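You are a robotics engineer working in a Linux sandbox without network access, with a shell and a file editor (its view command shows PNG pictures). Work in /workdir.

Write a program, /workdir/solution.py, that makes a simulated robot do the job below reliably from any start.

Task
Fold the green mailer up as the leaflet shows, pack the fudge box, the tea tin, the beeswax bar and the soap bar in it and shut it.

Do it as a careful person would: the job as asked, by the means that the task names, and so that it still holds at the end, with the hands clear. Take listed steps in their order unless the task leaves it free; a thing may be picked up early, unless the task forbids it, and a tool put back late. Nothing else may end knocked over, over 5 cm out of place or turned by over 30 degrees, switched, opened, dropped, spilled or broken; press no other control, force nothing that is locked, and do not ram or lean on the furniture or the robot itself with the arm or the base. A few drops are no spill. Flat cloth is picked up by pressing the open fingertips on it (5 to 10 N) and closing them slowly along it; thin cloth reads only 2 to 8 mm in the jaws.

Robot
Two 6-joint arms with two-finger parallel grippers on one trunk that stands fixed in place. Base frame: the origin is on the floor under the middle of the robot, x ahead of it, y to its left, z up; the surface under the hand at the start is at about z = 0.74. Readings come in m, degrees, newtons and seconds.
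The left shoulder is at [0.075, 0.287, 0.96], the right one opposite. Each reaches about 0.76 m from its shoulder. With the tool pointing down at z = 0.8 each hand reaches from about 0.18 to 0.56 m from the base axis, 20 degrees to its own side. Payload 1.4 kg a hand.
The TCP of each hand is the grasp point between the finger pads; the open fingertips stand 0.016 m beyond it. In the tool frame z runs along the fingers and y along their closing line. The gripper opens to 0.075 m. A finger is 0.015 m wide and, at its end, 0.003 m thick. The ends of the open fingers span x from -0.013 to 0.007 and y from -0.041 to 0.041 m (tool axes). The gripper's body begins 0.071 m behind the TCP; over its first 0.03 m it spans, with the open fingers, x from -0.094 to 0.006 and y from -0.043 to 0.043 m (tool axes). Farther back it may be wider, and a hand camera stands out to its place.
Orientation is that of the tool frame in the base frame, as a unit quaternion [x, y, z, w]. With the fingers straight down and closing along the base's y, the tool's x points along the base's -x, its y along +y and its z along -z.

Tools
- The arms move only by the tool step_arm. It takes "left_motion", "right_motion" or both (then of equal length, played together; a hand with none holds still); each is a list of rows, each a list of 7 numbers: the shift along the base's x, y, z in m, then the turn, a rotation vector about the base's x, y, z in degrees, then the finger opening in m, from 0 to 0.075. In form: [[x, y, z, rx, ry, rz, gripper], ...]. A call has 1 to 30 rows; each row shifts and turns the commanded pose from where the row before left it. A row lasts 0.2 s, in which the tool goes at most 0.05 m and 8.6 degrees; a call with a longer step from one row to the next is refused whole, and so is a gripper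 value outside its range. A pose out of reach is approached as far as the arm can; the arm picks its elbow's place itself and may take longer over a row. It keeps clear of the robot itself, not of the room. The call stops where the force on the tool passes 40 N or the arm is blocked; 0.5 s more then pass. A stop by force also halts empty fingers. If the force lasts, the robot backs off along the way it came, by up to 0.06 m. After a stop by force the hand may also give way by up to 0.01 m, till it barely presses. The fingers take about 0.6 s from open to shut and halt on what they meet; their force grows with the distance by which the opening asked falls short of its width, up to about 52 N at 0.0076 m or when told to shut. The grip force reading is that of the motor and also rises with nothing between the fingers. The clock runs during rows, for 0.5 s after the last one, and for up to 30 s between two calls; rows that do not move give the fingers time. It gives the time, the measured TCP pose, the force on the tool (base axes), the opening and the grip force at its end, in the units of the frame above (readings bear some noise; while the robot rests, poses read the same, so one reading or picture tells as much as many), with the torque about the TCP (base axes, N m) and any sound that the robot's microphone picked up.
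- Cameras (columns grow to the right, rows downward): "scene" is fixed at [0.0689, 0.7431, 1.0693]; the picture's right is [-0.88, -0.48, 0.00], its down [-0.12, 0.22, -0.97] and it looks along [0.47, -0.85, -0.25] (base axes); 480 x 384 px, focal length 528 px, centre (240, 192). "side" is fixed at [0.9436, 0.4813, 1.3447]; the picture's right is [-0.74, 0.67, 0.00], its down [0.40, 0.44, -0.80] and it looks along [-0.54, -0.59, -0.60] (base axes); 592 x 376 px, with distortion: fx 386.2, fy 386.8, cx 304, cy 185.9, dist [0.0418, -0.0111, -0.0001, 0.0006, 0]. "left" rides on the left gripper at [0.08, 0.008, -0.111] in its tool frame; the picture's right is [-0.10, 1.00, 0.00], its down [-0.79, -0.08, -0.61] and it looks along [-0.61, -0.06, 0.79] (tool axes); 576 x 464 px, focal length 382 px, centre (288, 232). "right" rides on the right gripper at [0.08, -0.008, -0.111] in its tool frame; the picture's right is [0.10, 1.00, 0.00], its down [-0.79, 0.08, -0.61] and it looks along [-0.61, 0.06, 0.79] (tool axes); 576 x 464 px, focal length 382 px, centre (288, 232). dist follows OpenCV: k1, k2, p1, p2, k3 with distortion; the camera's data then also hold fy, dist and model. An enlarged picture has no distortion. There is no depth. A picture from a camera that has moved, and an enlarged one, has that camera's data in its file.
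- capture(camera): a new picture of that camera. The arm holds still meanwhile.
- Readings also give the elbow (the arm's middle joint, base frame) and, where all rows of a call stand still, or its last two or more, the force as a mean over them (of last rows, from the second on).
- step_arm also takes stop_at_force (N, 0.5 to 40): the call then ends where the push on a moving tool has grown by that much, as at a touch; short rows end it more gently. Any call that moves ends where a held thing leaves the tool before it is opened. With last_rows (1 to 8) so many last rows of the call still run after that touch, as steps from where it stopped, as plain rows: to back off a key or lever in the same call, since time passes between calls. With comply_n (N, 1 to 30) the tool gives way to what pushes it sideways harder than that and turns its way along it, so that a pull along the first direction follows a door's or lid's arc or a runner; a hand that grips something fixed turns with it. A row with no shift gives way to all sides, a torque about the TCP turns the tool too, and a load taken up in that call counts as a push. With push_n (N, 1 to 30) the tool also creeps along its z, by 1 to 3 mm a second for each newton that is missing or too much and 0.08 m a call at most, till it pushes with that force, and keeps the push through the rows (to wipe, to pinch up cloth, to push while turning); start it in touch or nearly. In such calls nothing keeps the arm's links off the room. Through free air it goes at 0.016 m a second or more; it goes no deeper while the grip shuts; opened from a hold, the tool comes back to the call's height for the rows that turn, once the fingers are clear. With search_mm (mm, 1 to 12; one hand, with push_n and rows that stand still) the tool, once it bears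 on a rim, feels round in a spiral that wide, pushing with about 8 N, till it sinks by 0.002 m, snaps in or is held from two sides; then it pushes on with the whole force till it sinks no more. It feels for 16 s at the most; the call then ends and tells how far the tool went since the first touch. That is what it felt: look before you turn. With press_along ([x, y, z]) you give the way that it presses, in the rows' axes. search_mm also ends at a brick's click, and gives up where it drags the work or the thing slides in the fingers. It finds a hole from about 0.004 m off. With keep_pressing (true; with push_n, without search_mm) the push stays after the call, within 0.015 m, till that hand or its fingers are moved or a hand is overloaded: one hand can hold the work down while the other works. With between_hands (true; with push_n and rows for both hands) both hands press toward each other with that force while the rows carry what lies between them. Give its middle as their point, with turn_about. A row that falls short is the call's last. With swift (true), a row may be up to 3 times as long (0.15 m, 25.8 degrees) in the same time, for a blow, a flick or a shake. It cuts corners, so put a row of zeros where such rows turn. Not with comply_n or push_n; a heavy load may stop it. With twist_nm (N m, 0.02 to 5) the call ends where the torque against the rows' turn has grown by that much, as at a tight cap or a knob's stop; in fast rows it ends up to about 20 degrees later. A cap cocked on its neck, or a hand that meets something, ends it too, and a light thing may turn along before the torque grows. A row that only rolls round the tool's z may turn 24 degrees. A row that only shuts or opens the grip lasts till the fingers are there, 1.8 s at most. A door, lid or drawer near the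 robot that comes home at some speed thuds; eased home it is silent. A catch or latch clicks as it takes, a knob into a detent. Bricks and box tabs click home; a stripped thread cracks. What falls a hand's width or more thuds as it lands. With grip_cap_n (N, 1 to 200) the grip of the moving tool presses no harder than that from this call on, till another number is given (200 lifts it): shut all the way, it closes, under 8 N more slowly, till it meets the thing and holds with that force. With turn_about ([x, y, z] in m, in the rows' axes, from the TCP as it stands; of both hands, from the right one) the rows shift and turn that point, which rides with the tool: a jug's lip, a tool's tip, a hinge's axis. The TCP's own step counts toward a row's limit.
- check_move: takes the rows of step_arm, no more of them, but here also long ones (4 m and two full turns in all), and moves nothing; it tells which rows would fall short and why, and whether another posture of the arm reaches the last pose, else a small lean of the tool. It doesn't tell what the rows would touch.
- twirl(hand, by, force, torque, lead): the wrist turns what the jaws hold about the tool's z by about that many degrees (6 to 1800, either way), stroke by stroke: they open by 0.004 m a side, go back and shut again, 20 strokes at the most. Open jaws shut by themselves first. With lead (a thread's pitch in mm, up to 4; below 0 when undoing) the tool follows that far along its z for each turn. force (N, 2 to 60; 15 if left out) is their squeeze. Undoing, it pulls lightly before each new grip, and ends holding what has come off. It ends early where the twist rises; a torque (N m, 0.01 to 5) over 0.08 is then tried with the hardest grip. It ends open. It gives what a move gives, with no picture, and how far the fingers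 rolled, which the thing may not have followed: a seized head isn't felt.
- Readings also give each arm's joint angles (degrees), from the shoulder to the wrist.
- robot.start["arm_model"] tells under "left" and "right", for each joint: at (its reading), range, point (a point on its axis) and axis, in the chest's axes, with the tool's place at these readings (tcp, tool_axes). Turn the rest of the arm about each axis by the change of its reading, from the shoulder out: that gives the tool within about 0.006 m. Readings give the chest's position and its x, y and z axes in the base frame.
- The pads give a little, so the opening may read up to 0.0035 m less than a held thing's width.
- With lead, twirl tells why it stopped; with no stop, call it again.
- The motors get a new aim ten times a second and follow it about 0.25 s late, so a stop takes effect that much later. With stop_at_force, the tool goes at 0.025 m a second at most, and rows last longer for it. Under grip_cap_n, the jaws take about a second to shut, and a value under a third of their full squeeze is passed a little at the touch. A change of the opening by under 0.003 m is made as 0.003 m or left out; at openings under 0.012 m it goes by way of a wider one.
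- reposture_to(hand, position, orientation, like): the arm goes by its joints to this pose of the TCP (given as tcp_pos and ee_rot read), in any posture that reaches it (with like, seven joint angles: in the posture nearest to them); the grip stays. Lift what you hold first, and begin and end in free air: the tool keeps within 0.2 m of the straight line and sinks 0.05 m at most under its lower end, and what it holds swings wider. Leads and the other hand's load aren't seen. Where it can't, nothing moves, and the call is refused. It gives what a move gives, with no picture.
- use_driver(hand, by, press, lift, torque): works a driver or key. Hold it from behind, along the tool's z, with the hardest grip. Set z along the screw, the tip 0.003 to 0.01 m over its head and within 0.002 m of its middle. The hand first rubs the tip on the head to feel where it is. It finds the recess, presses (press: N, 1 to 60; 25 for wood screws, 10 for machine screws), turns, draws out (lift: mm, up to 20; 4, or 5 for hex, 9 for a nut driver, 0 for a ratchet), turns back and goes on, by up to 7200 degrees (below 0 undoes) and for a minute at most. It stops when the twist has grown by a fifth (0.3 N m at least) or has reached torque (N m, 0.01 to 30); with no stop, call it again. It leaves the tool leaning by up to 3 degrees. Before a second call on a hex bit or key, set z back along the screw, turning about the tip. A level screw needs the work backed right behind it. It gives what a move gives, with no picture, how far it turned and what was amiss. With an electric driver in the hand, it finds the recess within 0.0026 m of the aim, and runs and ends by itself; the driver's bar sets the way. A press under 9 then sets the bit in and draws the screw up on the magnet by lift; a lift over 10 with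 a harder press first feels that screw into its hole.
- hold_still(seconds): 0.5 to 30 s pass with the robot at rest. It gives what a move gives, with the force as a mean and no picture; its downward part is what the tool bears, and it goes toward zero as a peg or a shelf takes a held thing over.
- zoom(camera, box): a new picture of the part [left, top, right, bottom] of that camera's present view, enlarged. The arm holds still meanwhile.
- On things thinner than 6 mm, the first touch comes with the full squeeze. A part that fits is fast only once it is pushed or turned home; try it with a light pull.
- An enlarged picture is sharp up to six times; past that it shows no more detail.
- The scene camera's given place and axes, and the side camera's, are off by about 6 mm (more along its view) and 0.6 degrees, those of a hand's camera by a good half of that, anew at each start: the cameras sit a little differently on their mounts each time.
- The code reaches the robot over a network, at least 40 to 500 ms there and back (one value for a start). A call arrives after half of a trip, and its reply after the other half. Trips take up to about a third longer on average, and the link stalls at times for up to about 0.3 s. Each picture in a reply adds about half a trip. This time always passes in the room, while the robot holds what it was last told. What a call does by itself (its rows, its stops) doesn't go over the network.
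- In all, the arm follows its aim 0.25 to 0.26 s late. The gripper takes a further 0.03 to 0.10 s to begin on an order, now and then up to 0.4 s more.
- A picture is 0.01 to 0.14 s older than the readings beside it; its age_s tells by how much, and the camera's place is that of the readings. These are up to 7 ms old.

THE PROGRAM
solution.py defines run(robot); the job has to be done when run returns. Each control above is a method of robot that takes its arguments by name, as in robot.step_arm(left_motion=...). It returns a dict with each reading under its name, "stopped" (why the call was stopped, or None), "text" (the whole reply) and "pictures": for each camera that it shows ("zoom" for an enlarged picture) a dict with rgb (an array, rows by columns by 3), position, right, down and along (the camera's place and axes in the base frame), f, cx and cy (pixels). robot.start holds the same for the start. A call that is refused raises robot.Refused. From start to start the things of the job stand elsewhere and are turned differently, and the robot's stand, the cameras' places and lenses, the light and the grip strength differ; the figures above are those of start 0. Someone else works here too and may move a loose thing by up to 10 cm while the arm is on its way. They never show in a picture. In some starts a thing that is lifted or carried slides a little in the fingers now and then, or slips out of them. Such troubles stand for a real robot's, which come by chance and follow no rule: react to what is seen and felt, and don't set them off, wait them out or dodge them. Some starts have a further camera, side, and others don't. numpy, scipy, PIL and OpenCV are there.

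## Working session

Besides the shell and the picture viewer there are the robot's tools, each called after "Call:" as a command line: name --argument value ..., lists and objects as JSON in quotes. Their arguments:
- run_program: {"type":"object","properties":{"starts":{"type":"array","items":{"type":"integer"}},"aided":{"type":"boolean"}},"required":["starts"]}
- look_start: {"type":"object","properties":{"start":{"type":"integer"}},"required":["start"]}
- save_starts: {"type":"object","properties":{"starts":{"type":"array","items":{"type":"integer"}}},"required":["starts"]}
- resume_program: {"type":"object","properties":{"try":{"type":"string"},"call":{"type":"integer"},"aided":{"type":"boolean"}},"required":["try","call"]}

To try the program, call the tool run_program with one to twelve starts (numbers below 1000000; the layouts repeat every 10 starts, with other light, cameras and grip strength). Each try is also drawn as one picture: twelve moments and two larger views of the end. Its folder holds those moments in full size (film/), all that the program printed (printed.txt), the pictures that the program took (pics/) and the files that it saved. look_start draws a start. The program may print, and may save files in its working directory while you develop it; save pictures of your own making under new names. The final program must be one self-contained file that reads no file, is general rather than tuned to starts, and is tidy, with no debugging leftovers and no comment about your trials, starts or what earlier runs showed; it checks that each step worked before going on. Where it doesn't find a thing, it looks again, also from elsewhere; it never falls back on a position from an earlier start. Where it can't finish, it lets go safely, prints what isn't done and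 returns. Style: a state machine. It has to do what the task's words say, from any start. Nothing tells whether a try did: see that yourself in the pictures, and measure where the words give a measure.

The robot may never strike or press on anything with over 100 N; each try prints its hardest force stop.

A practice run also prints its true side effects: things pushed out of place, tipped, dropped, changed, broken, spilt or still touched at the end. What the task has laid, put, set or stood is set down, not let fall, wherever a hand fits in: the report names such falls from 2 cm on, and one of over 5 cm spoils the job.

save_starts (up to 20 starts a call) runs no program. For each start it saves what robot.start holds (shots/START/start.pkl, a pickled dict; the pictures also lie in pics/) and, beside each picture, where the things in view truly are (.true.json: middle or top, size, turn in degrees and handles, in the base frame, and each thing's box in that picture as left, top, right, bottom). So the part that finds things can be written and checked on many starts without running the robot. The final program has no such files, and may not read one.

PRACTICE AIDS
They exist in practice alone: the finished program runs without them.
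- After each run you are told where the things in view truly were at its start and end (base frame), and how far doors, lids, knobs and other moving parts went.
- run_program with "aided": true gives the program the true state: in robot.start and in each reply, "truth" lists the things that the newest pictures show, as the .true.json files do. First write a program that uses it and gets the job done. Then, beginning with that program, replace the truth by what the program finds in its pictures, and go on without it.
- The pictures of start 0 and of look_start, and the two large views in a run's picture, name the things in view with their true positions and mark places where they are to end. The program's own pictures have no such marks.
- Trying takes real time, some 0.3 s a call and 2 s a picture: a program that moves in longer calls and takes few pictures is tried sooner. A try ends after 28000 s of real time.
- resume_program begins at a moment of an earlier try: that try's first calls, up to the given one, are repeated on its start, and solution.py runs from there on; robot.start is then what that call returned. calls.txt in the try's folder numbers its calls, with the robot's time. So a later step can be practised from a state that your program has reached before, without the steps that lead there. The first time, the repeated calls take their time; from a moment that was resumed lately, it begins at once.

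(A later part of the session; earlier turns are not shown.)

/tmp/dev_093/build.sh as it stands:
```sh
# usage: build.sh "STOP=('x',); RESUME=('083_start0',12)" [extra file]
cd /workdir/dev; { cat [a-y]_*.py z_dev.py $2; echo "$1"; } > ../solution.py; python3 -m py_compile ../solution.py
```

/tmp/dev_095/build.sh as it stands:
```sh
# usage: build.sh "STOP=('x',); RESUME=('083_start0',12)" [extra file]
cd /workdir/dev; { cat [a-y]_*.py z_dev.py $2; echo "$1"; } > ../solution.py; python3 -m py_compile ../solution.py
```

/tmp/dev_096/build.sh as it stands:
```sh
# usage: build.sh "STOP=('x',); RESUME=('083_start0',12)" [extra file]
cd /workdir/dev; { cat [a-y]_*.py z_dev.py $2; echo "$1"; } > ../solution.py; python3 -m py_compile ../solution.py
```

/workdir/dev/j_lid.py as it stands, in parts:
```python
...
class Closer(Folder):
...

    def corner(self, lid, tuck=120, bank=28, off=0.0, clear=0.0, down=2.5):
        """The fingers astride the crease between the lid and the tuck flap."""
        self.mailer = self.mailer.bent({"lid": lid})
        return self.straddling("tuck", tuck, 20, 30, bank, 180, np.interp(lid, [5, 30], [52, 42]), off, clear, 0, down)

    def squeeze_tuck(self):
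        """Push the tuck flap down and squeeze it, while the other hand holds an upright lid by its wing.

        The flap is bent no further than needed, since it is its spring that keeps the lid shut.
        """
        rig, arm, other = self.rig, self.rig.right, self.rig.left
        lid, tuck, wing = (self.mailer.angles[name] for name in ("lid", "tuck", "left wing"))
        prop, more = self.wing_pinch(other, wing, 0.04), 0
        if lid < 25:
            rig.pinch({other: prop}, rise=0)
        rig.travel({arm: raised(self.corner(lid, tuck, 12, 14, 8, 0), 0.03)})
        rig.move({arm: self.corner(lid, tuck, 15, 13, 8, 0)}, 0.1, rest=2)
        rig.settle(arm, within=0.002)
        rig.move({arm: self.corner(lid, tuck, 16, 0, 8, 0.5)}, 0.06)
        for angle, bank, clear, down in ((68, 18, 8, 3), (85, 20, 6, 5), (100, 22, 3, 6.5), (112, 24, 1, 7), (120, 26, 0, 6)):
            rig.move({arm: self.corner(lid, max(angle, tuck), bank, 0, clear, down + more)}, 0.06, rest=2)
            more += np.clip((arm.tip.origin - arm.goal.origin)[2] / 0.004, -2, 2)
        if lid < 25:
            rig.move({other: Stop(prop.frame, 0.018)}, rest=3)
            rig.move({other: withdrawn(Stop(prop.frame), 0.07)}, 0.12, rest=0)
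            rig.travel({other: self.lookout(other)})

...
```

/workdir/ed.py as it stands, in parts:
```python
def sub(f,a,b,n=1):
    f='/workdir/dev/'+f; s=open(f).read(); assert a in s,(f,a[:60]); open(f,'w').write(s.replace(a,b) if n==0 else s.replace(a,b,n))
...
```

```bash
cd /workdir; ./lw 099 724 900 170
```

```text
 [726] .stand_back travel lr | 379 -7 741 -92.0 Rwing=86 Lwing=84
 [728] .pinch travel r | 379 -7 741 -92.0 Rwing=86 tuck=49
 [729] .pinch r [74.6 -69.2 80.8] m[1 1 1] r0 g40.2 F2/0 | 379 -7 741 -92.0 Rwing=86 tuck=49
 [730] .pinch r [56.1 -69.8 38.9] m[1 -1 -1] r1 g40.2 F2/0 | 379 -7 741 -92.0 Rwing=86
 [731] .pinch r [56.1 -70.2 38.8] m[1 -2 -1] r1 g2.3 F4/60 | 380 -7 742 -92.0 Rwing=86
 [732] .square_up r [57.9 -69.4 38.8] m[3 -1 -1] r1 g2.3 F6/60 | 370 -7 742 -90.0 Rwing=86
 [733] .release r [57.9 -69.5 38.8] m[3 -1 -1] r1 g2.3 F4/60 | 370 -7 742 -90.0 Rwing=86
 [734] .release r [56.6 -70.5 39. ] m[2 -2 0] r0 g30.4 F5/0 | 370 -7 741 -90.0 Rwing=86
 [735] .release r [73.1 -70.4 107.9] m[-1 0 3] r1 g30.4 F3/0 | 370 -7 741 -90.0 Rwing=86 tuck=49
 [736] .stand_back travel lr | 370 -7 741 -90.0 Rwing=86 Lwing=84
 see 375 -3 -90 t0 err [5 4] -0 sh 0.56 tuck=50 Lwing=83 Rwing=85
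 [739] .pinch travel l | 370 -7 741 -90.0 Lwing=84 tuck=49
 [740] .pinch l [-106.8 -10.1 140.5] m[0 -3 -2] r1 g39.8 F4/0 | 370 -7 741 -90.0 Lwing=84 tuck=49
 [742] .pinch l [-100.5 34.8 127. ] m[1 1 2] r0 g39.8 F5/0 | 370 -7 741 -90.0 Lwing=84 tuck=49
 [743] .pinch l [-100.6 35.3 126.8] m[1 1 2] r0 g2.0 F3/60 | 369 -8 741 -91.0 Lwing=83 tuck=49
 [745] .squeeze_tuck travel r | 369 -8 741 -91.0 Lwing=83 tuck=49 Rwing=86
 [746] .squeeze_tuck r [20.3 64.9 223.5] m[0 -1 2] r0 g23.4 F1/0 | 369 -8 741 -91.0 Lwing=83 tuck=49 Rwing=86
 [748] .squeeze_tuck r [18.9 65.3 209.6] m[-1 4 -1] r1 g32.4 P[0 -1 0] F5/0 | 369 -8 741 -91.0 Lwing=83 tuck=59 Rwing=86
 [749] .squeeze_tuck r [21.8 65. 205. ] m[2 6 4] r2 g38.2 P[-1 -1 -4] F5/0 | 369 -8 741 -91.0 Lwing=83 tuck=72 Rwing=86
 [750] .squeeze_tuck r [22.2 58.4 193.2] m[2 2 2] r1 g38.2 P[-1 0 -6] F6/1 | 369 -8 741 -91.0 Lwing=83 tuck=99 Rwing=86
 [751] .squeeze_tuck r [25. 54.7 176.6] m[5 0 -7] r1 g38.6 P[0 0 -7] F6/1 | 369 -8 741 -91.0 Lwing=83 tuck=123 Rwing=86
 [752] .squeeze_tuck r [24.6 54. 170.4] m[5 -1 -7] r1 g32.8 P[0 0 -5] F7/2 | 369 -8 742 -91.0 Lwing=83 tuck=134 Rwing=86
 [753] .squeeze_tuck r [24.3 55.1 167.9] m[4 0 -6] r1 g30.0 P[0 0 -3] F5/2 | 369 -8 741 -91.0 Lwing=83 tuck=139 Rwing=86
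 [754] .squeeze_tuck l [-100.9 35.9 126.8] m[1 2 2] r0 g17.9 F3/0 | 369 -8 741 -91.0 Lwing=83 tuck=139 Rwing=86
 [755] .squeeze_tuck l [-109.5 -26.6 157.5] m[0 3 5] r2 g17.9 F4/0 | 369 -8 741 -91.0 tuck=139 Rwing=86 Lwing=83
 [757] .squeeze_tuck travel l | 369 -8 741 -91.0 tuck=139 Rwing=86 Lwing=83
 [758] .shut_lid r [23.9 41.3 166.1] m[4 4 -4] r1 g30.0 P[-1 -1 -2] F6/2 | 369 -8 741 -91.0 tuck=138 lid=5 Rwing=86 Lwing=83
 [759] .shut_lid r [22.9 10.1 157.7] m[3 10 6] r2 g30.0 P[-2 -1 -5] F5/2 | 366 -8 741 -91.0 tuck=137 lid=19 Rwing=86 Lwing=83
 [760] .shut_lid r [22.6 -18.9 133.9] m[3 7 10] r2 g30.0 P[-5 3 -8] F5/3 | 366 -8 741 -91.0 tuck=137 lid=40 Rwing=87 Lwing=87
 [761] .shut_lid r [22.2 -29.9 114.6] m[2 3 4] r1 g30.0 P[-3 2 -6] F6/3 | 366 -8 741 -91.0 tuck=138 lid=53 Rwing=88
 [762] .shut_lid r [22. -38. 95.9] m[2 0 -2] r1 g30.4 P[0 -1 -2] F4/4 | 366 -8 741 -91.0 tuck=138 lid=65 Rwing=88
 [763] .shut_lid r [22.1 -41.1 83.4] m[2 0 -4] r1 g30.4 P[2 -2 0] F5/4 | 366 -8 741 -91.0 tuck=137 lid=72 Rwing=89
 [764] .shut_lid r [24.2 -57.2 82.5] m[4 -9 -10] r3 g29.6 P[1 1 0] F4/0 | 365 -9 741 -91.0 tuck=95 lid=84 Rwing=89
 [765] .press_home r [25.4 -54.9 72.5] m[5 -13 -11] r3 g13.7 P[2 1 -1] F4/0 | 366 -9 741 -91.0 tuck=90 lid=90 Rwing=89
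 [766] .press_home r [25.5 -54.7 69.9] m[6 -12 -5] r3 g13.3 P[-1 1 -7] F10/0 | 366 -9 741 -91.0 lid=91 tuck=89 Rwing=89
 [767] .press_home r [25.1 -53. 70.1] m[5 -9 4] r3 g13.3 P[-4 2 -18] F21/0 | 366 -9 741 -91.0 lid=91 tuck=89 Rwing=89
 [768] .press_home r [24.4 -56.2 67.8] m[4 -13 2] r3 g13.3 P[-3 2 -22] F25/0 | 366 -9 741 -91.0 lid=91 tuck=89 Rwing=89
 [769] .press_home r [19.5 -47.9 75.6] m[-1 -5 3] r1 g13.7 F2/0 | 368 -8 741 -91.0 lid=91 tuck=89 Rwing=89
 [770] .press_home r [17.8 -44.7 158.7] m[-2 -1 6] r1 g13.7 F3/0 | 368 -8 741 -91.0 lid=91 tuck=89 Rwing=89
 [773] .stand_back travel lr | 368 -8 741 -91.0 Rwing=89 Lwing=89
 see 373 -6 -91 t0 err [5 2] 0 sh 0.27 lid=91 tuck=90 Lwing=82(89) Rwing=85(89)
 see 373 -6 -91 t0 err [5 2] 0 sh 0.27 lid=91 tuck=90 Lwing=82(89) Rwing=85(89)
== shut_lid @778
END fudg [-58 -5 11] t0; tea [0 -11 11] t0; bees [6 45 10] t0; soap [64 1 11] t0; leaf [-154 441 132] t0; {'RbE': 90, 'Rinner': 98, 'Rtop': 82, 'Router': 90, 'Rwing': 89,
```

View /workdir/runs/099_start47/film.png

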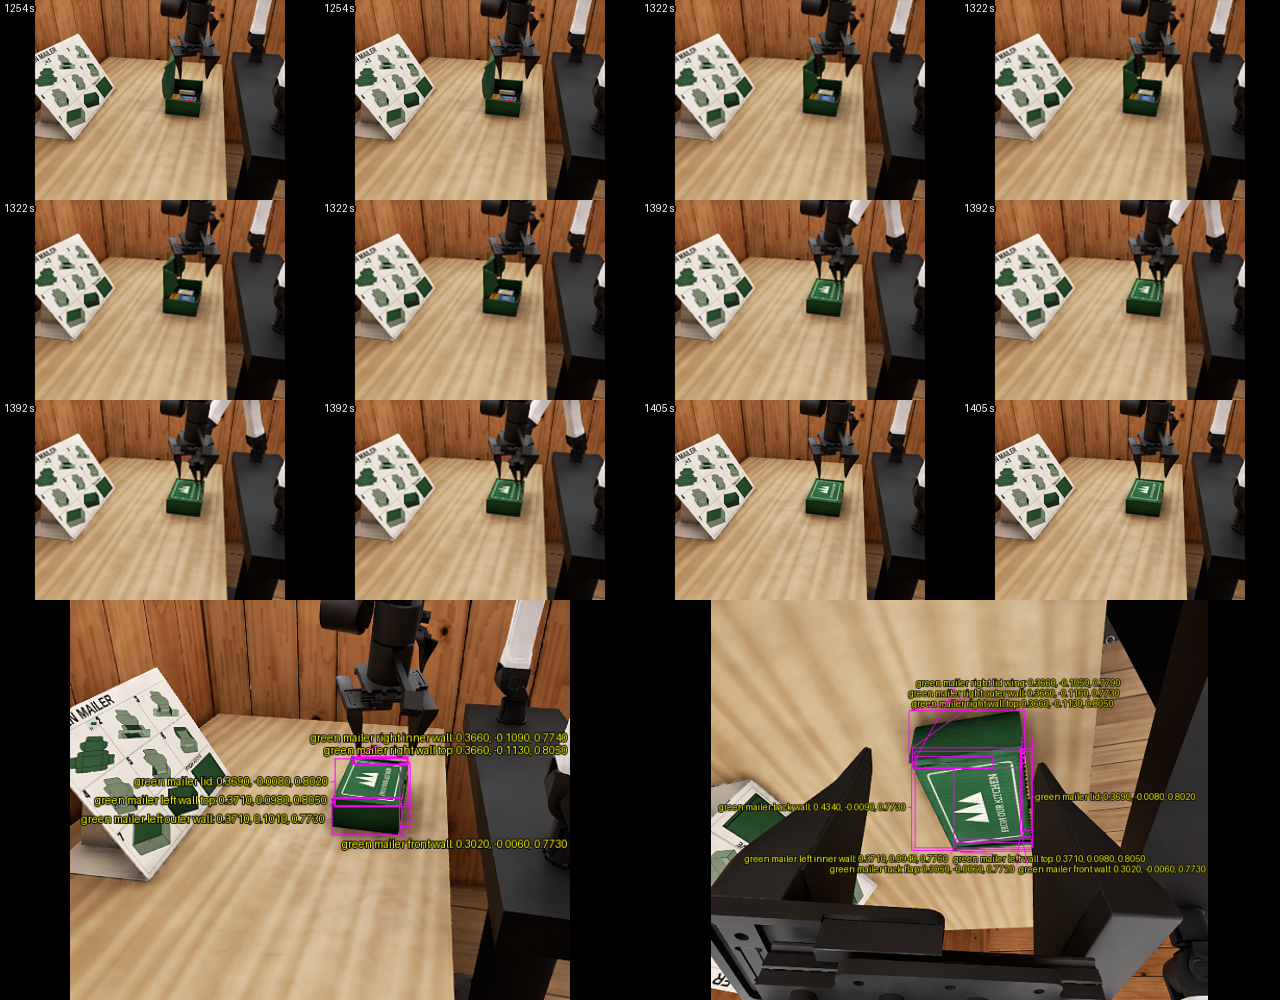

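```bash
cd /workdir; python3 - <<'E'
from ed import *
sub('j_lid.py','((68, 18, 8, 3), (85, 20, 6, 5), (100, 22, 3, 6.5), (112, 24, 1, 7), (120, 26, 0, 6))','((68, 18, 8, 3), (85, 20, 6, 4.5), (98, 22, 3, 5), (108, 24, 1, 4.5), (115, 26, 0, 4))')
sub('j_lid.py','def corner(self, lid, tuck=120,','def corner(self, lid, tuck=115,')
E
cd dev; sh build.sh "TRIES=3"; cp -r /workdir/dev /tmp/dev_100
```

```text
(no output)
```

Call:
run_program --starts '[50,51,52,53]' --aided true

```text
start 50: the program ran to its end; ended at 679 s after 424 calls; force stops 1, the hardest at 85 N; side effects: none; picture: runs/100_start50/film.png
truly, at the start (base frame, m): green mailer middle [0.453, 0.0, 0.741], turned -147.0 degrees; fudge box middle [0.4, 0.282, 0.749], turned -10.0 degrees; green mailer inside top [0.455, -0.003, 0.743], turned -147.0 degrees; tea tin middle [0.587, 0.245, 0.749], turned 179.0 degrees; beeswax bar middle [0.386, -0.454, 0.748], turned -100.0 degrees; soap bar middle [0.293, -0.324, 0.749], turned 179.0 degrees; green mailer right wall top middle [0.306, -0.095, 0.741], turned to 0.0 degrees (shut 90.0, open 0.0); green mailer right inner wall middle [0.278, -0.114, 0.741], turned to 0.0 degrees (shut 90.0, open 0.0); green mailer right outer wall middle [0.335, -0.076, 0.741], turned to 0.0 degrees (shut 90.0, open 0.0); green mailer right back ear middle [0.393, -0.154, 0.741], turned to 0.0 degrees (shut 90.0, open 0.0); green mailer right front ear middle [0.287, 0.007, 0.741], turned to -0.0 degrees (shut 90.0, open 0.0); green mailer front wall middle [0.399, 0.082, 0.741], turned to 0.0 degrees (shut 90.0, open 0.0); green mailer right lid wing middle [0.459, -0.23, 0.741], turned to 0.0 degrees (shut 90.0, open 0.0); green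 mailer back wall middle [0.506, -0.082, 0.741], turned to -0.0 degrees (shut 90.0, open 0.0); green mailer left front ear middle [0.512, 0.155, 0.741], turned to -0.0 degrees (shut 90.0, open 0.0); green mailer lid middle [0.559, -0.162, 0.741], turned to 0.0 degrees (shut 90.0, open 0.0)
truly, at the end (base frame, m): green mailer middle [0.36, -0.039, 0.802], turned -82.0 degrees; fudge box middle [0.366, 0.42, 0.749], turned 24.0 degrees; green mailer inside top [0.363, -0.038, 0.799], turned -82.0 degrees; tea tin middle [0.486, 0.42, 0.749], turned -163.0 degrees; beeswax bar middle [0.386, -0.454, 0.748], turned -100.0 degrees; soap bar middle [0.39, -0.36, 0.749], turned -174.0 degrees; green mailer right front ear middle [0.389, -0.146, 0.856], turned to 80.0 degrees (shut 90.0, open 0.0); green mailer left inner wall middle [0.334, 0.169, 0.803], turned to 0.8 degrees (shut 90.0, open 0.0); green mailer right wall top middle [0.428, -0.179, 0.824], turned to 32.3 degrees (shut 90.0, open 0.0); green mailer left wall top middle [0.337, 0.134, 0.803], turned to 1.0 degrees (shut 90.0, open 0.0); green mailer right outer wall middle [0.4, -0.163, 0.812], turned to 51.6 degrees (shut 90.0, open 0.0); green mailer left front ear middle [0.359, 0.072, 0.856], turned to 79.2 degrees (shut 90.0, open 0.0); green mailer right inner wall middle [0.44, -0.149, 0.831], turned to 69.4 degrees (shut 90.0, open 0.0); green mailer left outer wall middle [0.341, 0.1, 0.802], turned to 0.8 degrees (shut 90.0, open 0.0); green mailer front wall middle [0.358, -0.039, 0.881], turned to 79.5 degrees (shut 90.0, open 0.0); green mailer right back ear middle [0.433, -0.143, 0.77], turned to 74.6 degrees (shut 90.0, open 0.0)
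truly, parts that move: green mailer right wall top turns from 90 (shut) to 0 (open) degrees: 0 at the start, 0 to 60.3 on the way, 32.3 at the end; green mailer right inner wall turns from 90 (shut) to 0 (open) degrees: 0 at the start, 0 to 124.5 on the way, 69.4 at the end; green mailer right outer wall turns from 90 (shut) to 0 (open) degrees: 0 at the start, 0 to 90.4 on the way, 51.6 at the end; green mailer right back ear turns from 90 (shut) to 0 (open) degrees: 0 at the start, -17.4 to 144.9 on the way, 74.6 at the end; green mailer right front ear turns from 90 (shut) to 0 (open) degrees: -0 at the start, -35.7 to 154.6 on the way, 80 at the end; green mailer front wall turns from 90 (shut) to 0 (open) degrees: 0 at the start, 0 to 131.8 on the way, 79.5 at the end; green mailer right lid wing turns from 90 (shut) to 0 (open) degrees: 0 at the start, 0 to 0.2 on the way, 0.2 at the end; green mailer back wall turns from 90 (shut) to 0 (open) degrees: -0 at the start, -0 to 92 on the way, 82.7 at the end

start 51: the program ran to its end; ended at 1463 s after 830 calls; force stops 0; side effects: none; picture: runs/100_start51/film.png
truly, at the start (base frame, m): green mailer middle [0.408, 0.135, 0.741], turned -72.0 degrees; fudge box middle [0.324, 0.438, 0.749], turned 4.0 degrees; green mailer inside top [0.412, 0.136, 0.743], turned -72.0 degrees; tea tin middle [0.622, 0.458, 0.749], turned -130.0 degrees; beeswax bar middle [0.415, -0.176, 0.748], turned -4.0 degrees; soap bar middle [0.662, -0.046, 0.749], turned 76.0 degrees; green mailer right front ear middle [0.358, -0.023, 0.741], turned to -0.0 degrees (shut 90.0, open 0.0); green mailer front wall middle [0.315, 0.105, 0.741], turned to 0.0 degrees (shut 90.0, open 0.0); green mailer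 right outer wall middle [0.451, 0.002, 0.741], turned to 0.0 degrees (shut 90.0, open 0.0); green mailer left front ear middle [0.274, 0.233, 0.741], turned to -0.0 degrees (shut 90.0, open 0.0); green mailer left wall top middle [0.354, 0.301, 0.741], turned to 0.0 degrees (shut 90.0, open 0.0); green mailer right wall top middle [0.462, -0.031, 0.741], turned to 0.0 degrees (shut 90.0, open 0.0); green mailer left inner wall middle [0.343, 0.334, 0.741], turned to 0.0 degrees (shut 90.0, open 0.0); green mailer left outer wall middle [0.365, 0.268, 0.741], turned to 0.0 degrees (shut 90.0, open 0.0); green mailer right inner wall middle [0.473, -0.064, 0.741], turned to 0.0 degrees (shut 90.0, open 0.0); green mailer left back ear middle [0.458, 0.293, 0.741], turned to 0.0 degrees (shut 90.0, open 0.0)
truly, at the end (base frame, m): green mailer middle [0.364, -0.008, 0.741], turned -91.0 degrees; fudge box middle [0.363, 0.057, 0.752], turned 1.0 degrees; green mailer inside top [0.368, -0.008, 0.743], turned -91.0 degrees; tea tin middle [0.354, -0.006, 0.752], turned 178.0 degrees; beeswax bar middle [0.409, -0.007, 0.751], turned 89.0 degrees; soap bar middle [0.364, -0.067, 0.752], turned -2.0 degrees; green mailer right wall top middle [0.363, -0.113, 0.805], turned to 80.9 degrees (shut 90.0, open 0.0); green mailer left wall top middle [0.365, 0.097, 0.805], turned to 88.0 degrees (shut 90.0, open 0.0); green mailer right outer wall middle [0.363, -0.116, 0.773], turned to 89.6 degrees (shut 90.0, open 0.0); green mailer right front ear middle [0.326, -0.112, 0.772], turned to 89.6 degrees (shut 90.0, open 0.0); green mailer right lid wing middle [0.363, -0.105, 0.779], turned to 89.1 degrees (shut 90.0, open 0.0); green mailer right inner wall middle [0.363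, -0.109, 0.775], turned to 98.3 degrees (shut 90.0, open 0.0); green mailer left outer wall middle [0.365, 0.101, 0.773], turned to 89.6 degrees (shut 90.0, open 0.0); green mailer left front ear middle [0.328, 0.098, 0.772], turned to 89.6 degrees (shut 90.0, open 0.0); green mailer left lid wing middle [0.365, 0.09, 0.779], turned to 89.1 degrees (shut 90.0, open 0.0); green mailer left inner wall middle [0.365, 0.094, 0.774], turned to 91.4 degrees (shut 90.0, open 0.0)
truly, parts that move: green mailer right front ear turns from 90 (shut) to 0 (open) degrees: -0 at the start, -35.9 to 158.6 on the way, 89.6 at the end; green mailer front wall turns from 90 (shut) to 0 (open) degrees: 0 at the start, 0 to 131.9 on the way, 89.2 at the end; green mailer right outer wall turns from 90 (shut) to 0 (open) degrees: 0 at the start, 0 to 90.4 on the way, 89.6 at the end; green mailer left front ear turns from 90 (shut) to 0 (open) degrees: -0 at the start, -36.3 to 155.9 on the way, 89.6 at the end; green mailer left wall top turns from 90 (shut) to 0 (open) degrees: 0 at the start, 0 to 90.6 on the way, 88 at the end; green mailer right wall top turns from 90 (shut) to 0 (open) degrees: 0 at the start, 0 to 97.4 on the way, 80.9 at the end; green mailer left inner wall turns from 90 (shut) to 0 (open) degrees: 0 at the start, 0 to 107.4 on the way, 91.4 at the end; green mailer left outer wall turns from 90 (shut) to 0 (open) degrees: 0 at the start, 0 to 90.4 on the way, 89.6 at the end

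start 52: the program ran to its end; ended at 338 s after 255 calls; force stops 1, the hardest at 40 N; side effects: none; picture: runs/100_start52/film.png
truly, at the start (base frame, m): green mailer middle [0.363, 0.098, 0.741], turned -114.0 degrees; fudge box middle [0.329, 0.464, 0.749], turned -102.0 degrees; green mailer inside top [0.367, 0.096, 0.743], turned -114.0 degrees; tea tin middle [0.615, 0.343, 0.749], turned 96.0 degrees; beeswax bar middle [0.424, -0.227, 0.748], turned 122.0 degrees; soap bar middle [0.52, -0.262, 0.749], turned 48.0 degrees; green mailer left front ear middle [0.331, 0.261, 0.741], turned to -0.0 degrees (shut 90.0, open 0.0); green mailer right inner wall middle [0.277, -0.093, 0.741], turned to 0.0 degrees (shut 90.0, open 0.0); green mailer right wall top middle [0.291, -0.061, 0.741], turned to 0.0 degrees (shut 90.0, open 0.0); green mailer right outer wall middle [0.305, -0.03, 0.741], turned to 0.0 degrees (shut 90.0, open 0.0); green mailer right back ear middle [0.396, -0.065, 0.741], turned to 0.0 degrees (shut 90.0, open 0.0); green mailer left outer wall middle [0.421, 0.225, 0.741], turned to 0.0 degrees (shut 90.0, open 0.0); green mailer front wall middle [0.274, 0.138, 0.741], turned to 0.0 degrees (shut 90.0, open 0.0); green mailer left wall top middle [0.435, 0.257, 0.741], turned to 0.0 degrees (shut 90.0, open 0.0); green mailer left inner wall middle [0.45, 0.289, 0.741], turned to 0.0 degrees (shut 90.0, open 0.0); green mailer right front ear middle [0.219, 0.015, 0.741], turned to -0.0 degrees (shut 90.0, open 0.0)
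truly, at the end (base frame, m): green mailer middle [0.363, 0.098, 0.741], turned -114.0 degrees; fudge box middle [0.329, 0.464, 0.749], turned -102.0 degrees; green mailer inside top [0.367, 0.096, 0.743], turned -114.0 degrees; tea tin middle [0.615, 0.343, 0.749], turned 96.0 degrees; beeswax bar middle [0.405, -0.306, 0.748], turned 123.0 degrees; soap bar middle [0.52, -0.262, 0.749], turned 48.0 degrees; green mailer left front ear middle [0.331, 0.261, 0.741], turned to -0.0 degrees (shut 90.0, open 0.0); green mailer left outer wall middle [0.421, 0.225, 0.741], turned to 0.0 degrees (shut 90.0, open 0.0); green mailer left wall top middle [0.435, 0.257, 0.741], turned to 0.0 degrees (shut 90.0, open 0.0); green mailer left inner wall middle [0.45, 0.289, 0.741], turned to 0.0 degrees (shut 90.0, open 0.0); green mailer front wall middle [0.274, 0.138, 0.741], turned to 0.0 degrees (shut 90.0, open 0.0); green mailer right inner wall middle [0.277, -0.093, 0.741], turned to 0.0 degrees (shut 90.0, open 0.0); green mailer left back ear middle [0.507, 0.181, 0.741], turned to 0.0 degrees (shut 90.0, open 0.0); green mailer right wall top middle [0.291, -0.061, 0.741], turned to 0.0 degrees (shut 90.0, open 0.0); green mailer right back ear middle [0.396, -0.065, 0.741], turned to 0.0 degrees (shut 90.0, open 0.0); green mailer right lid wing middle [0.492, -0.093, 0.741], turned to 0.0 degrees (shut 90.0, open 0.0)
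truly, parts that move: green mailer left front ear turns from 90 (shut) to 0 (open) degrees: -0 at the start, -0 to -0 on the way, -0 at the end; green mailer right inner wall turns from 90 (shut) to 0 (open) degrees: 0 at the start, 0 to 0 on the way, 0 at the end; green mailer right wall top turns from 90 (shut) to 0 (open) degrees: 0 at the start, 0 to 0 on the way, 0 at the end; green mailer right outer wall turns from 90 (shut) to 0 (open) degrees: 0 at the start, 0 to 0 on the way, 0 at the end; green mailer right back ear turns from 90 (shut) to 0 (open) degrees: 0 at the start, 0 to 0 on the way, 0 at the end; green mailer left outer wall turns from 90 (shut) to 0 (open) degrees: 0 at the start, 0 to 0 on the way, 0 at the end; green mailer front wall turns from 90 (shut) to 0 (open) degrees: 0 at the start, 0 to 0 on the way, 0 at the end; green mailer left wall top turns from 90 (shut) to 0 (open) degrees: 0 at the start, 0 to 0 on the way, 0 at the end

start 53: the program ran to its end; ended at 904 s after 486 calls; force stops 1, the hardest at 104 N; side effects: none; picture: runs/100_start53/film.png
truly, at the start (base frame, m): green mailer middle [0.398, 0.118, 0.741], turned -80.0 degrees; fudge box middle [0.351, 0.486, 0.749], turned 34.0 degrees; green mailer inside top [0.401, 0.118, 0.743], turned -80.0 degrees; tea tin middle [0.515, 0.473, 0.749], turned 60.0 degrees; beeswax bar middle [0.484, -0.254, 0.748], turned 49.0 degrees; soap bar middle [0.577, -0.142, 0.749], turned 143.0 degrees; green mailer left front ear middle [0.279, 0.234, 0.741], turned to -0.0 degrees (shut 90.0, open 0.0); green mailer left outer wall middle [0.374, 0.256, 0.741], turned to 0.0 degrees (shut 90.0, open 0.0); green mailer left wall top middle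 [0.368, 0.29, 0.741], turned to 0.0 degrees (shut 90.0, open 0.0); green mailer left inner wall middle [0.362, 0.324, 0.741], turned to 0.0 degrees (shut 90.0, open 0.0); green mailer front wall middle [0.301, 0.101, 0.741], turned to 0.0 degrees (shut 90.0, open 0.0); green mailer left back ear middle [0.47, 0.267, 0.741], turned to 0.0 degrees (shut 90.0, open 0.0); green mailer back wall middle [0.494, 0.134, 0.741], turned to -0.0 degrees (shut 90.0, open 0.0); green mailer left lid wing middle [0.57, 0.27, 0.741], turned to 0.0 degrees (shut 90.0, open 0.0); green mailer right front ear middle [0.325, -0.031, 0.741], turned to -0.0 degrees (shut 90.0, open 0.0); green mailer right outer wall middle [0.421, -0.02, 0.741], turned to 0.0 degrees (shut 90.0, open 0.0)
truly, at the end (base frame, m): green mailer middle [0.345, -0.007, 0.802], turned -89.0 degrees; fudge box middle [0.351, 0.486, 0.749], turned 34.0 degrees; green mailer inside top [0.348, -0.007, 0.799], turned -89.0 degrees; tea tin middle [0.515, 0.473, 0.749], turned 60.0 degrees; beeswax bar middle [0.353, -0.42, 0.748], turned -21.0 degrees; soap bar middle [0.44, -0.404, 0.749], turned 165.0 degrees; green mailer left inner wall middle [0.343, 0.202, 0.804], turned to 0.9 degrees (shut 90.0, open 0.0); green mailer right front ear middle [0.361, -0.116, 0.854], turned to 81.2 degrees (shut 90.0, open 0.0); green mailer left wall top middle [0.343, 0.168, 0.803], turned to 1.1 degrees (shut 90.0, open 0.0); green mailer left front ear middle [0.357, 0.103, 0.854], turned to 80.2 degrees (shut 90.0, open 0.0); green mailer right wall top middle [0.396, -0.154, 0.824], turned to 33.0 degrees (shut 90.0, open 0.0); green mailer right outer wall middle [0.37, -0.135, 0.812], turned to 51.7 degrees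 (shut 90.0, open 0.0); green mailer left outer wall middle [0.343, 0.133, 0.803], turned to 0.8 degrees (shut 90.0, open 0.0); green mailer right inner wall middle [0.411, -0.126, 0.83], turned to 70.5 degrees (shut 90.0, open 0.0); green mailer right back ear middle [0.404, -0.118, 0.771], turned to 76.5 degrees (shut 90.0, open 0.0); green mailer left back ear middle [0.4, 0.105, 0.771], turned to 78.4 degrees (shut 90.0, open 0.0)
truly, parts that move: green mailer left front ear turns from 90 (shut) to 0 (open) degrees: -0 at the start, -35.6 to 154.7 on the way, 80.2 at the end; green mailer left outer wall turns from 90 (shut) to 0 (open) degrees: 0 at the start, 0 to 1.9 on the way, 0.8 at the end; green mailer left wall top turns from 90 (shut) to 0 (open) degrees: 0 at the start, 0 to 1.1 on the way, 1.1 at the end; green mailer left inner wall turns from 90 (shut) to 0 (open) degrees: 0 at the start, 0 to 0.9 on the way, 0.9 at the end; green mailer front wall turns from 90 (shut) to 0 (open) degrees: 0 at the start, 0 to 151.9 on the way, 84.6 at the end; green mailer left back ear turns from 90 (shut) to 0 (open) degrees: 0 at the start, -17.4 to 150.6 on the way, 78.4 at the end; green mailer back wall turns from 90 (shut) to 0 (open) degrees: -0 at the start, -0 to 92 on the way, 85 at the end; green mailer left lid wing turns from 90 (shut) to 0 (open) degrees: 0 at the start, 0 to 0.2 on the way, 0.2 at the end
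```

```bash
cd /workdir; ./lb 100 170 | uniq
```

```text
# 100_start50
 wake@0 calibrate@3
 [7] blank [446 13] -147 | 453 0 741 -147.0 
 calibrate@45 find_goods@45
 scan bees [ 386 -445] 81 e[0 9] 1; tea [589 260] -2 e[ 2 15] -1; soap [ 292 -315] -1 e[-1 9] 0; fudg [398 295] -10 e[-2 13] 0;
 find_goods@62 clear_table@62,78,94,113 place_blank@113
 [118] blank [450 14] -147 | 453 0 741 -147.0 
 place_blank@123
 [128] blank [393 -45] -127 | 394 -57 742 -127.0 
 place_blank@132
 [137] blank [376 -83] -118 | 377 -95 742 -119.0 
 [138] JUMP soap bar 79 -1
 place_blank@141
 [145] blank [376 -24] -101 | 377 -36 742 -101.0 
 place_blank@150
 [155] blank [384 -13] -95 | 385 -24 742 -95.0 
 place_blank@161
 [165] blank [387 -9] -92 | 388 -21 742 -93.0 
 recalibrate@165 start_front@196
 [221] stopped in row 5 (right hand): the held thing left the tool (reset) [0.0, 0.1, 1.0] [-0.5, 0.8, 1.1]
 start_front@239 raise_front@239,257 raise_back@257,282 fold_ears@282,308,337 roll_sides@337,357
 [384] right hand out of reach, approached as far as the arm can: row 5 (row 5: the arm would meet the robot's body; short by 0.01 m and 2.0 degrees)
!! roll sides: the arm stopped short: out of reach
 roll_sides@384
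 [385] stopped in row 2 (right hand): the force on the tool passed its limit at 85 N (reset) [-1.4, 1.2, -0.8] [0.8, -1.0, 2.4]
!! roll sides: the arm stopped short: stopped in row 2 (right hand): the 
 roll_sides@385
 [389] JUMP green mailer 37 -5
 [390] JUMP green mailer 57 9
 [393] JUMP green mailer 23 -3 travel
!! roll sides: the mailer is not to be made out
 roll_sides@400
!! roll sides: the mailer is not to be made out
 roll_sides@408
!! roll sides: the mailer is not to be made out
 roll_sides@416
!! roll sides: the mailer is not to be made out
STOPPED at roll_sides

# 100_start51
 wake@0 calibrate@3
 [7] blank [412 139] -72 | 408 135 741 -72.0 
 calibrate@30
 [36] blank [410 140] -72 | 408 135 741 -72.0 
 calibrate@67 find_goods@67
 scan bees [ 422 -175] -3 e[7 1] 1; tea [623 468] 51 e[ 1 10] 1; soap [666 -33] 76 e[ 4 13] -0; fudg [325 445] 5 e[1 7] 1;
 find_goods@83 clear_table@83,97,115,135,147,168 place_blank@168
 [173] blank [410 140] -72 | 408 135 741 -72.0 
 [177] JUMP fudge box 42 -31
 place_blank@178
 [184] blank [382 224] -77 | 380 220 742 -77.0 
!! place blank: something is in the way of a hand
 place_blank@190
 [202] blank [382 223] -77 | 380 218 742 -77.0 
!! place blank: something is in the way of a hand
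 place_blank@208
 [220] blank [382 223] -77 | 380 218 742 -77.0 
!! place blank: something is in the way of a hand
 place_blank@226
 [237] blank [381 223] -77 | 380 218 742 -77.0 
 place_blank@244
 [249] blank [377 195] -86 | 375 191 742 -86.0 
 place_blank@253
 [259] blank [382 114] -102 | 379 109 742 -102.0 
 place_blank@265
 [271] blank [383 -19] -98 | 379 -25 742 -98.0 
 place_blank@280
 [285] blank [383 30] -94 | 379 25 742 -94.0 
 place_blank@290
 [295] blank [383 10] -91 | 379 4 742 -92.0 
 recalibrate@295 start_front@322
 [343] stopped in row 5 (right hand): the held thing left the tool (reset) [0.8, -0.2, 2.4] [-0.5, -0.1, 0.1]
 start_front@361 raise_front@361,382 raise_back@382,409 fold_ears@409,435,466 roll_sides@466,488,517,547 pack@547,582,591
!! pack: something is in the way of a hand
 pack@615,650,669,678,696,715 start_tuck@718,736 start_wings@736,765 finish_wings@765
 [777] JUMP green mailer 26 0
 finish_wings@782 shut_lid@782
 [809] stopped in row 3 (right hand): the held thing left the tool (reset) [-1.3, -0.2, 0.5] [0.7, -0.1, 0.9]
 shut_lid@830
END fudg [-65 -2 11] t0; tea [ -2 -10 11] t0; bees [-2 45 10] t0; soap [59 1 11] t0; leaf [-199 522 132] t0; {'RfE': 90, 'front': 89, 'Router': 90, 'LfE': 90, 'Ltop': 88,

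# 100_start52
 wake@0 calibrate@3
 [7] blank [362 94] -115 | 363 98 741 -114.0 
 calibrate@35 find_goods@35
 scan bees [ 426 -232] -58 e[ 2 -5] -0; tea [617 340] -84 e[ 2 -3] 0; soap [ 520 -271] 47 e[ 0 -9] -1; fudg [327 463] 78 e[-2 -1] 0;
 find_goods@52 clear_table@52,60,68,76,84,92,100,108,116,124,132,140,148,156
 [161] stopped in row 3 (right hand): the force on the tool passed its limit at 40 N (reset) [-1.0, 0.1, -0.9] [2.3, 0.1, 0.3]
!! clear table: the arm stopped short: stopped in row 3 (right hand): the
 clear_table@161,177,185,193,201,209,217,225,233,241
!! Not done: gave up at 'clear table'; that step and all later ones remai

# 100_start53
 wake@0 calibrate@3
 [7] blank [403 119] -80 | 398 118 741 -80.0 
 calibrate@35 find_goods@35
 scan bees [ 499 -252] 49 e[15 2] 0; tea [528 479] 61 e[13 6] 1; soap [ 590 -141] -37 e[13 1] 0; fudg [359 493] 35 e[8 7] 1;
 find_goods@52 clear_table@52,69,90 place_blank@90
 [95] blank [407 119] -80 | 398 118 741 -80.0 
 place_blank@102
 [106] blank [396 125] -85 | 386 124 742 -85.0 
 place_blank@112
 [116] blank [390 18] -94 | 380 17 742 -94.0 
 place_blank@120
 [125] blank [390 -1] -91 | 380 -2 742 -92.0 
 recalibrate@125 start_front@153
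!! start front: the right hand has not got the card
 start_front@177,213 raise_front@213,229 raise_back@229,258 fold_ears@258,286,314 roll_sides@314,334,370,408,445
 [471] right hand out of reach, approached as far as the arm can: row 4 (row 4: the arm would meet the robot's body; short by 0.004 m and 1.0 degrees)
!! roll sides: the arm stopped short: out of reach
 roll_sides@471
 [472] stopped in row 2 (right hand): the force on the tool passed its limit at 104 N (reset) [-0.3, 0.8, 0.6] [1.2, 0.3, 4.1]
!! roll sides: the arm stopped short: stopped in row 2 (right hand): the 
 roll_sides@472
 [476] JUMP green mailer 35 -3
 [477] JUMP green mailer 59 8
 [479] JUMP green mailer 24 -5 travel
!! roll sides: the mailer is not to be made out
STOPPED at roll_sides
```

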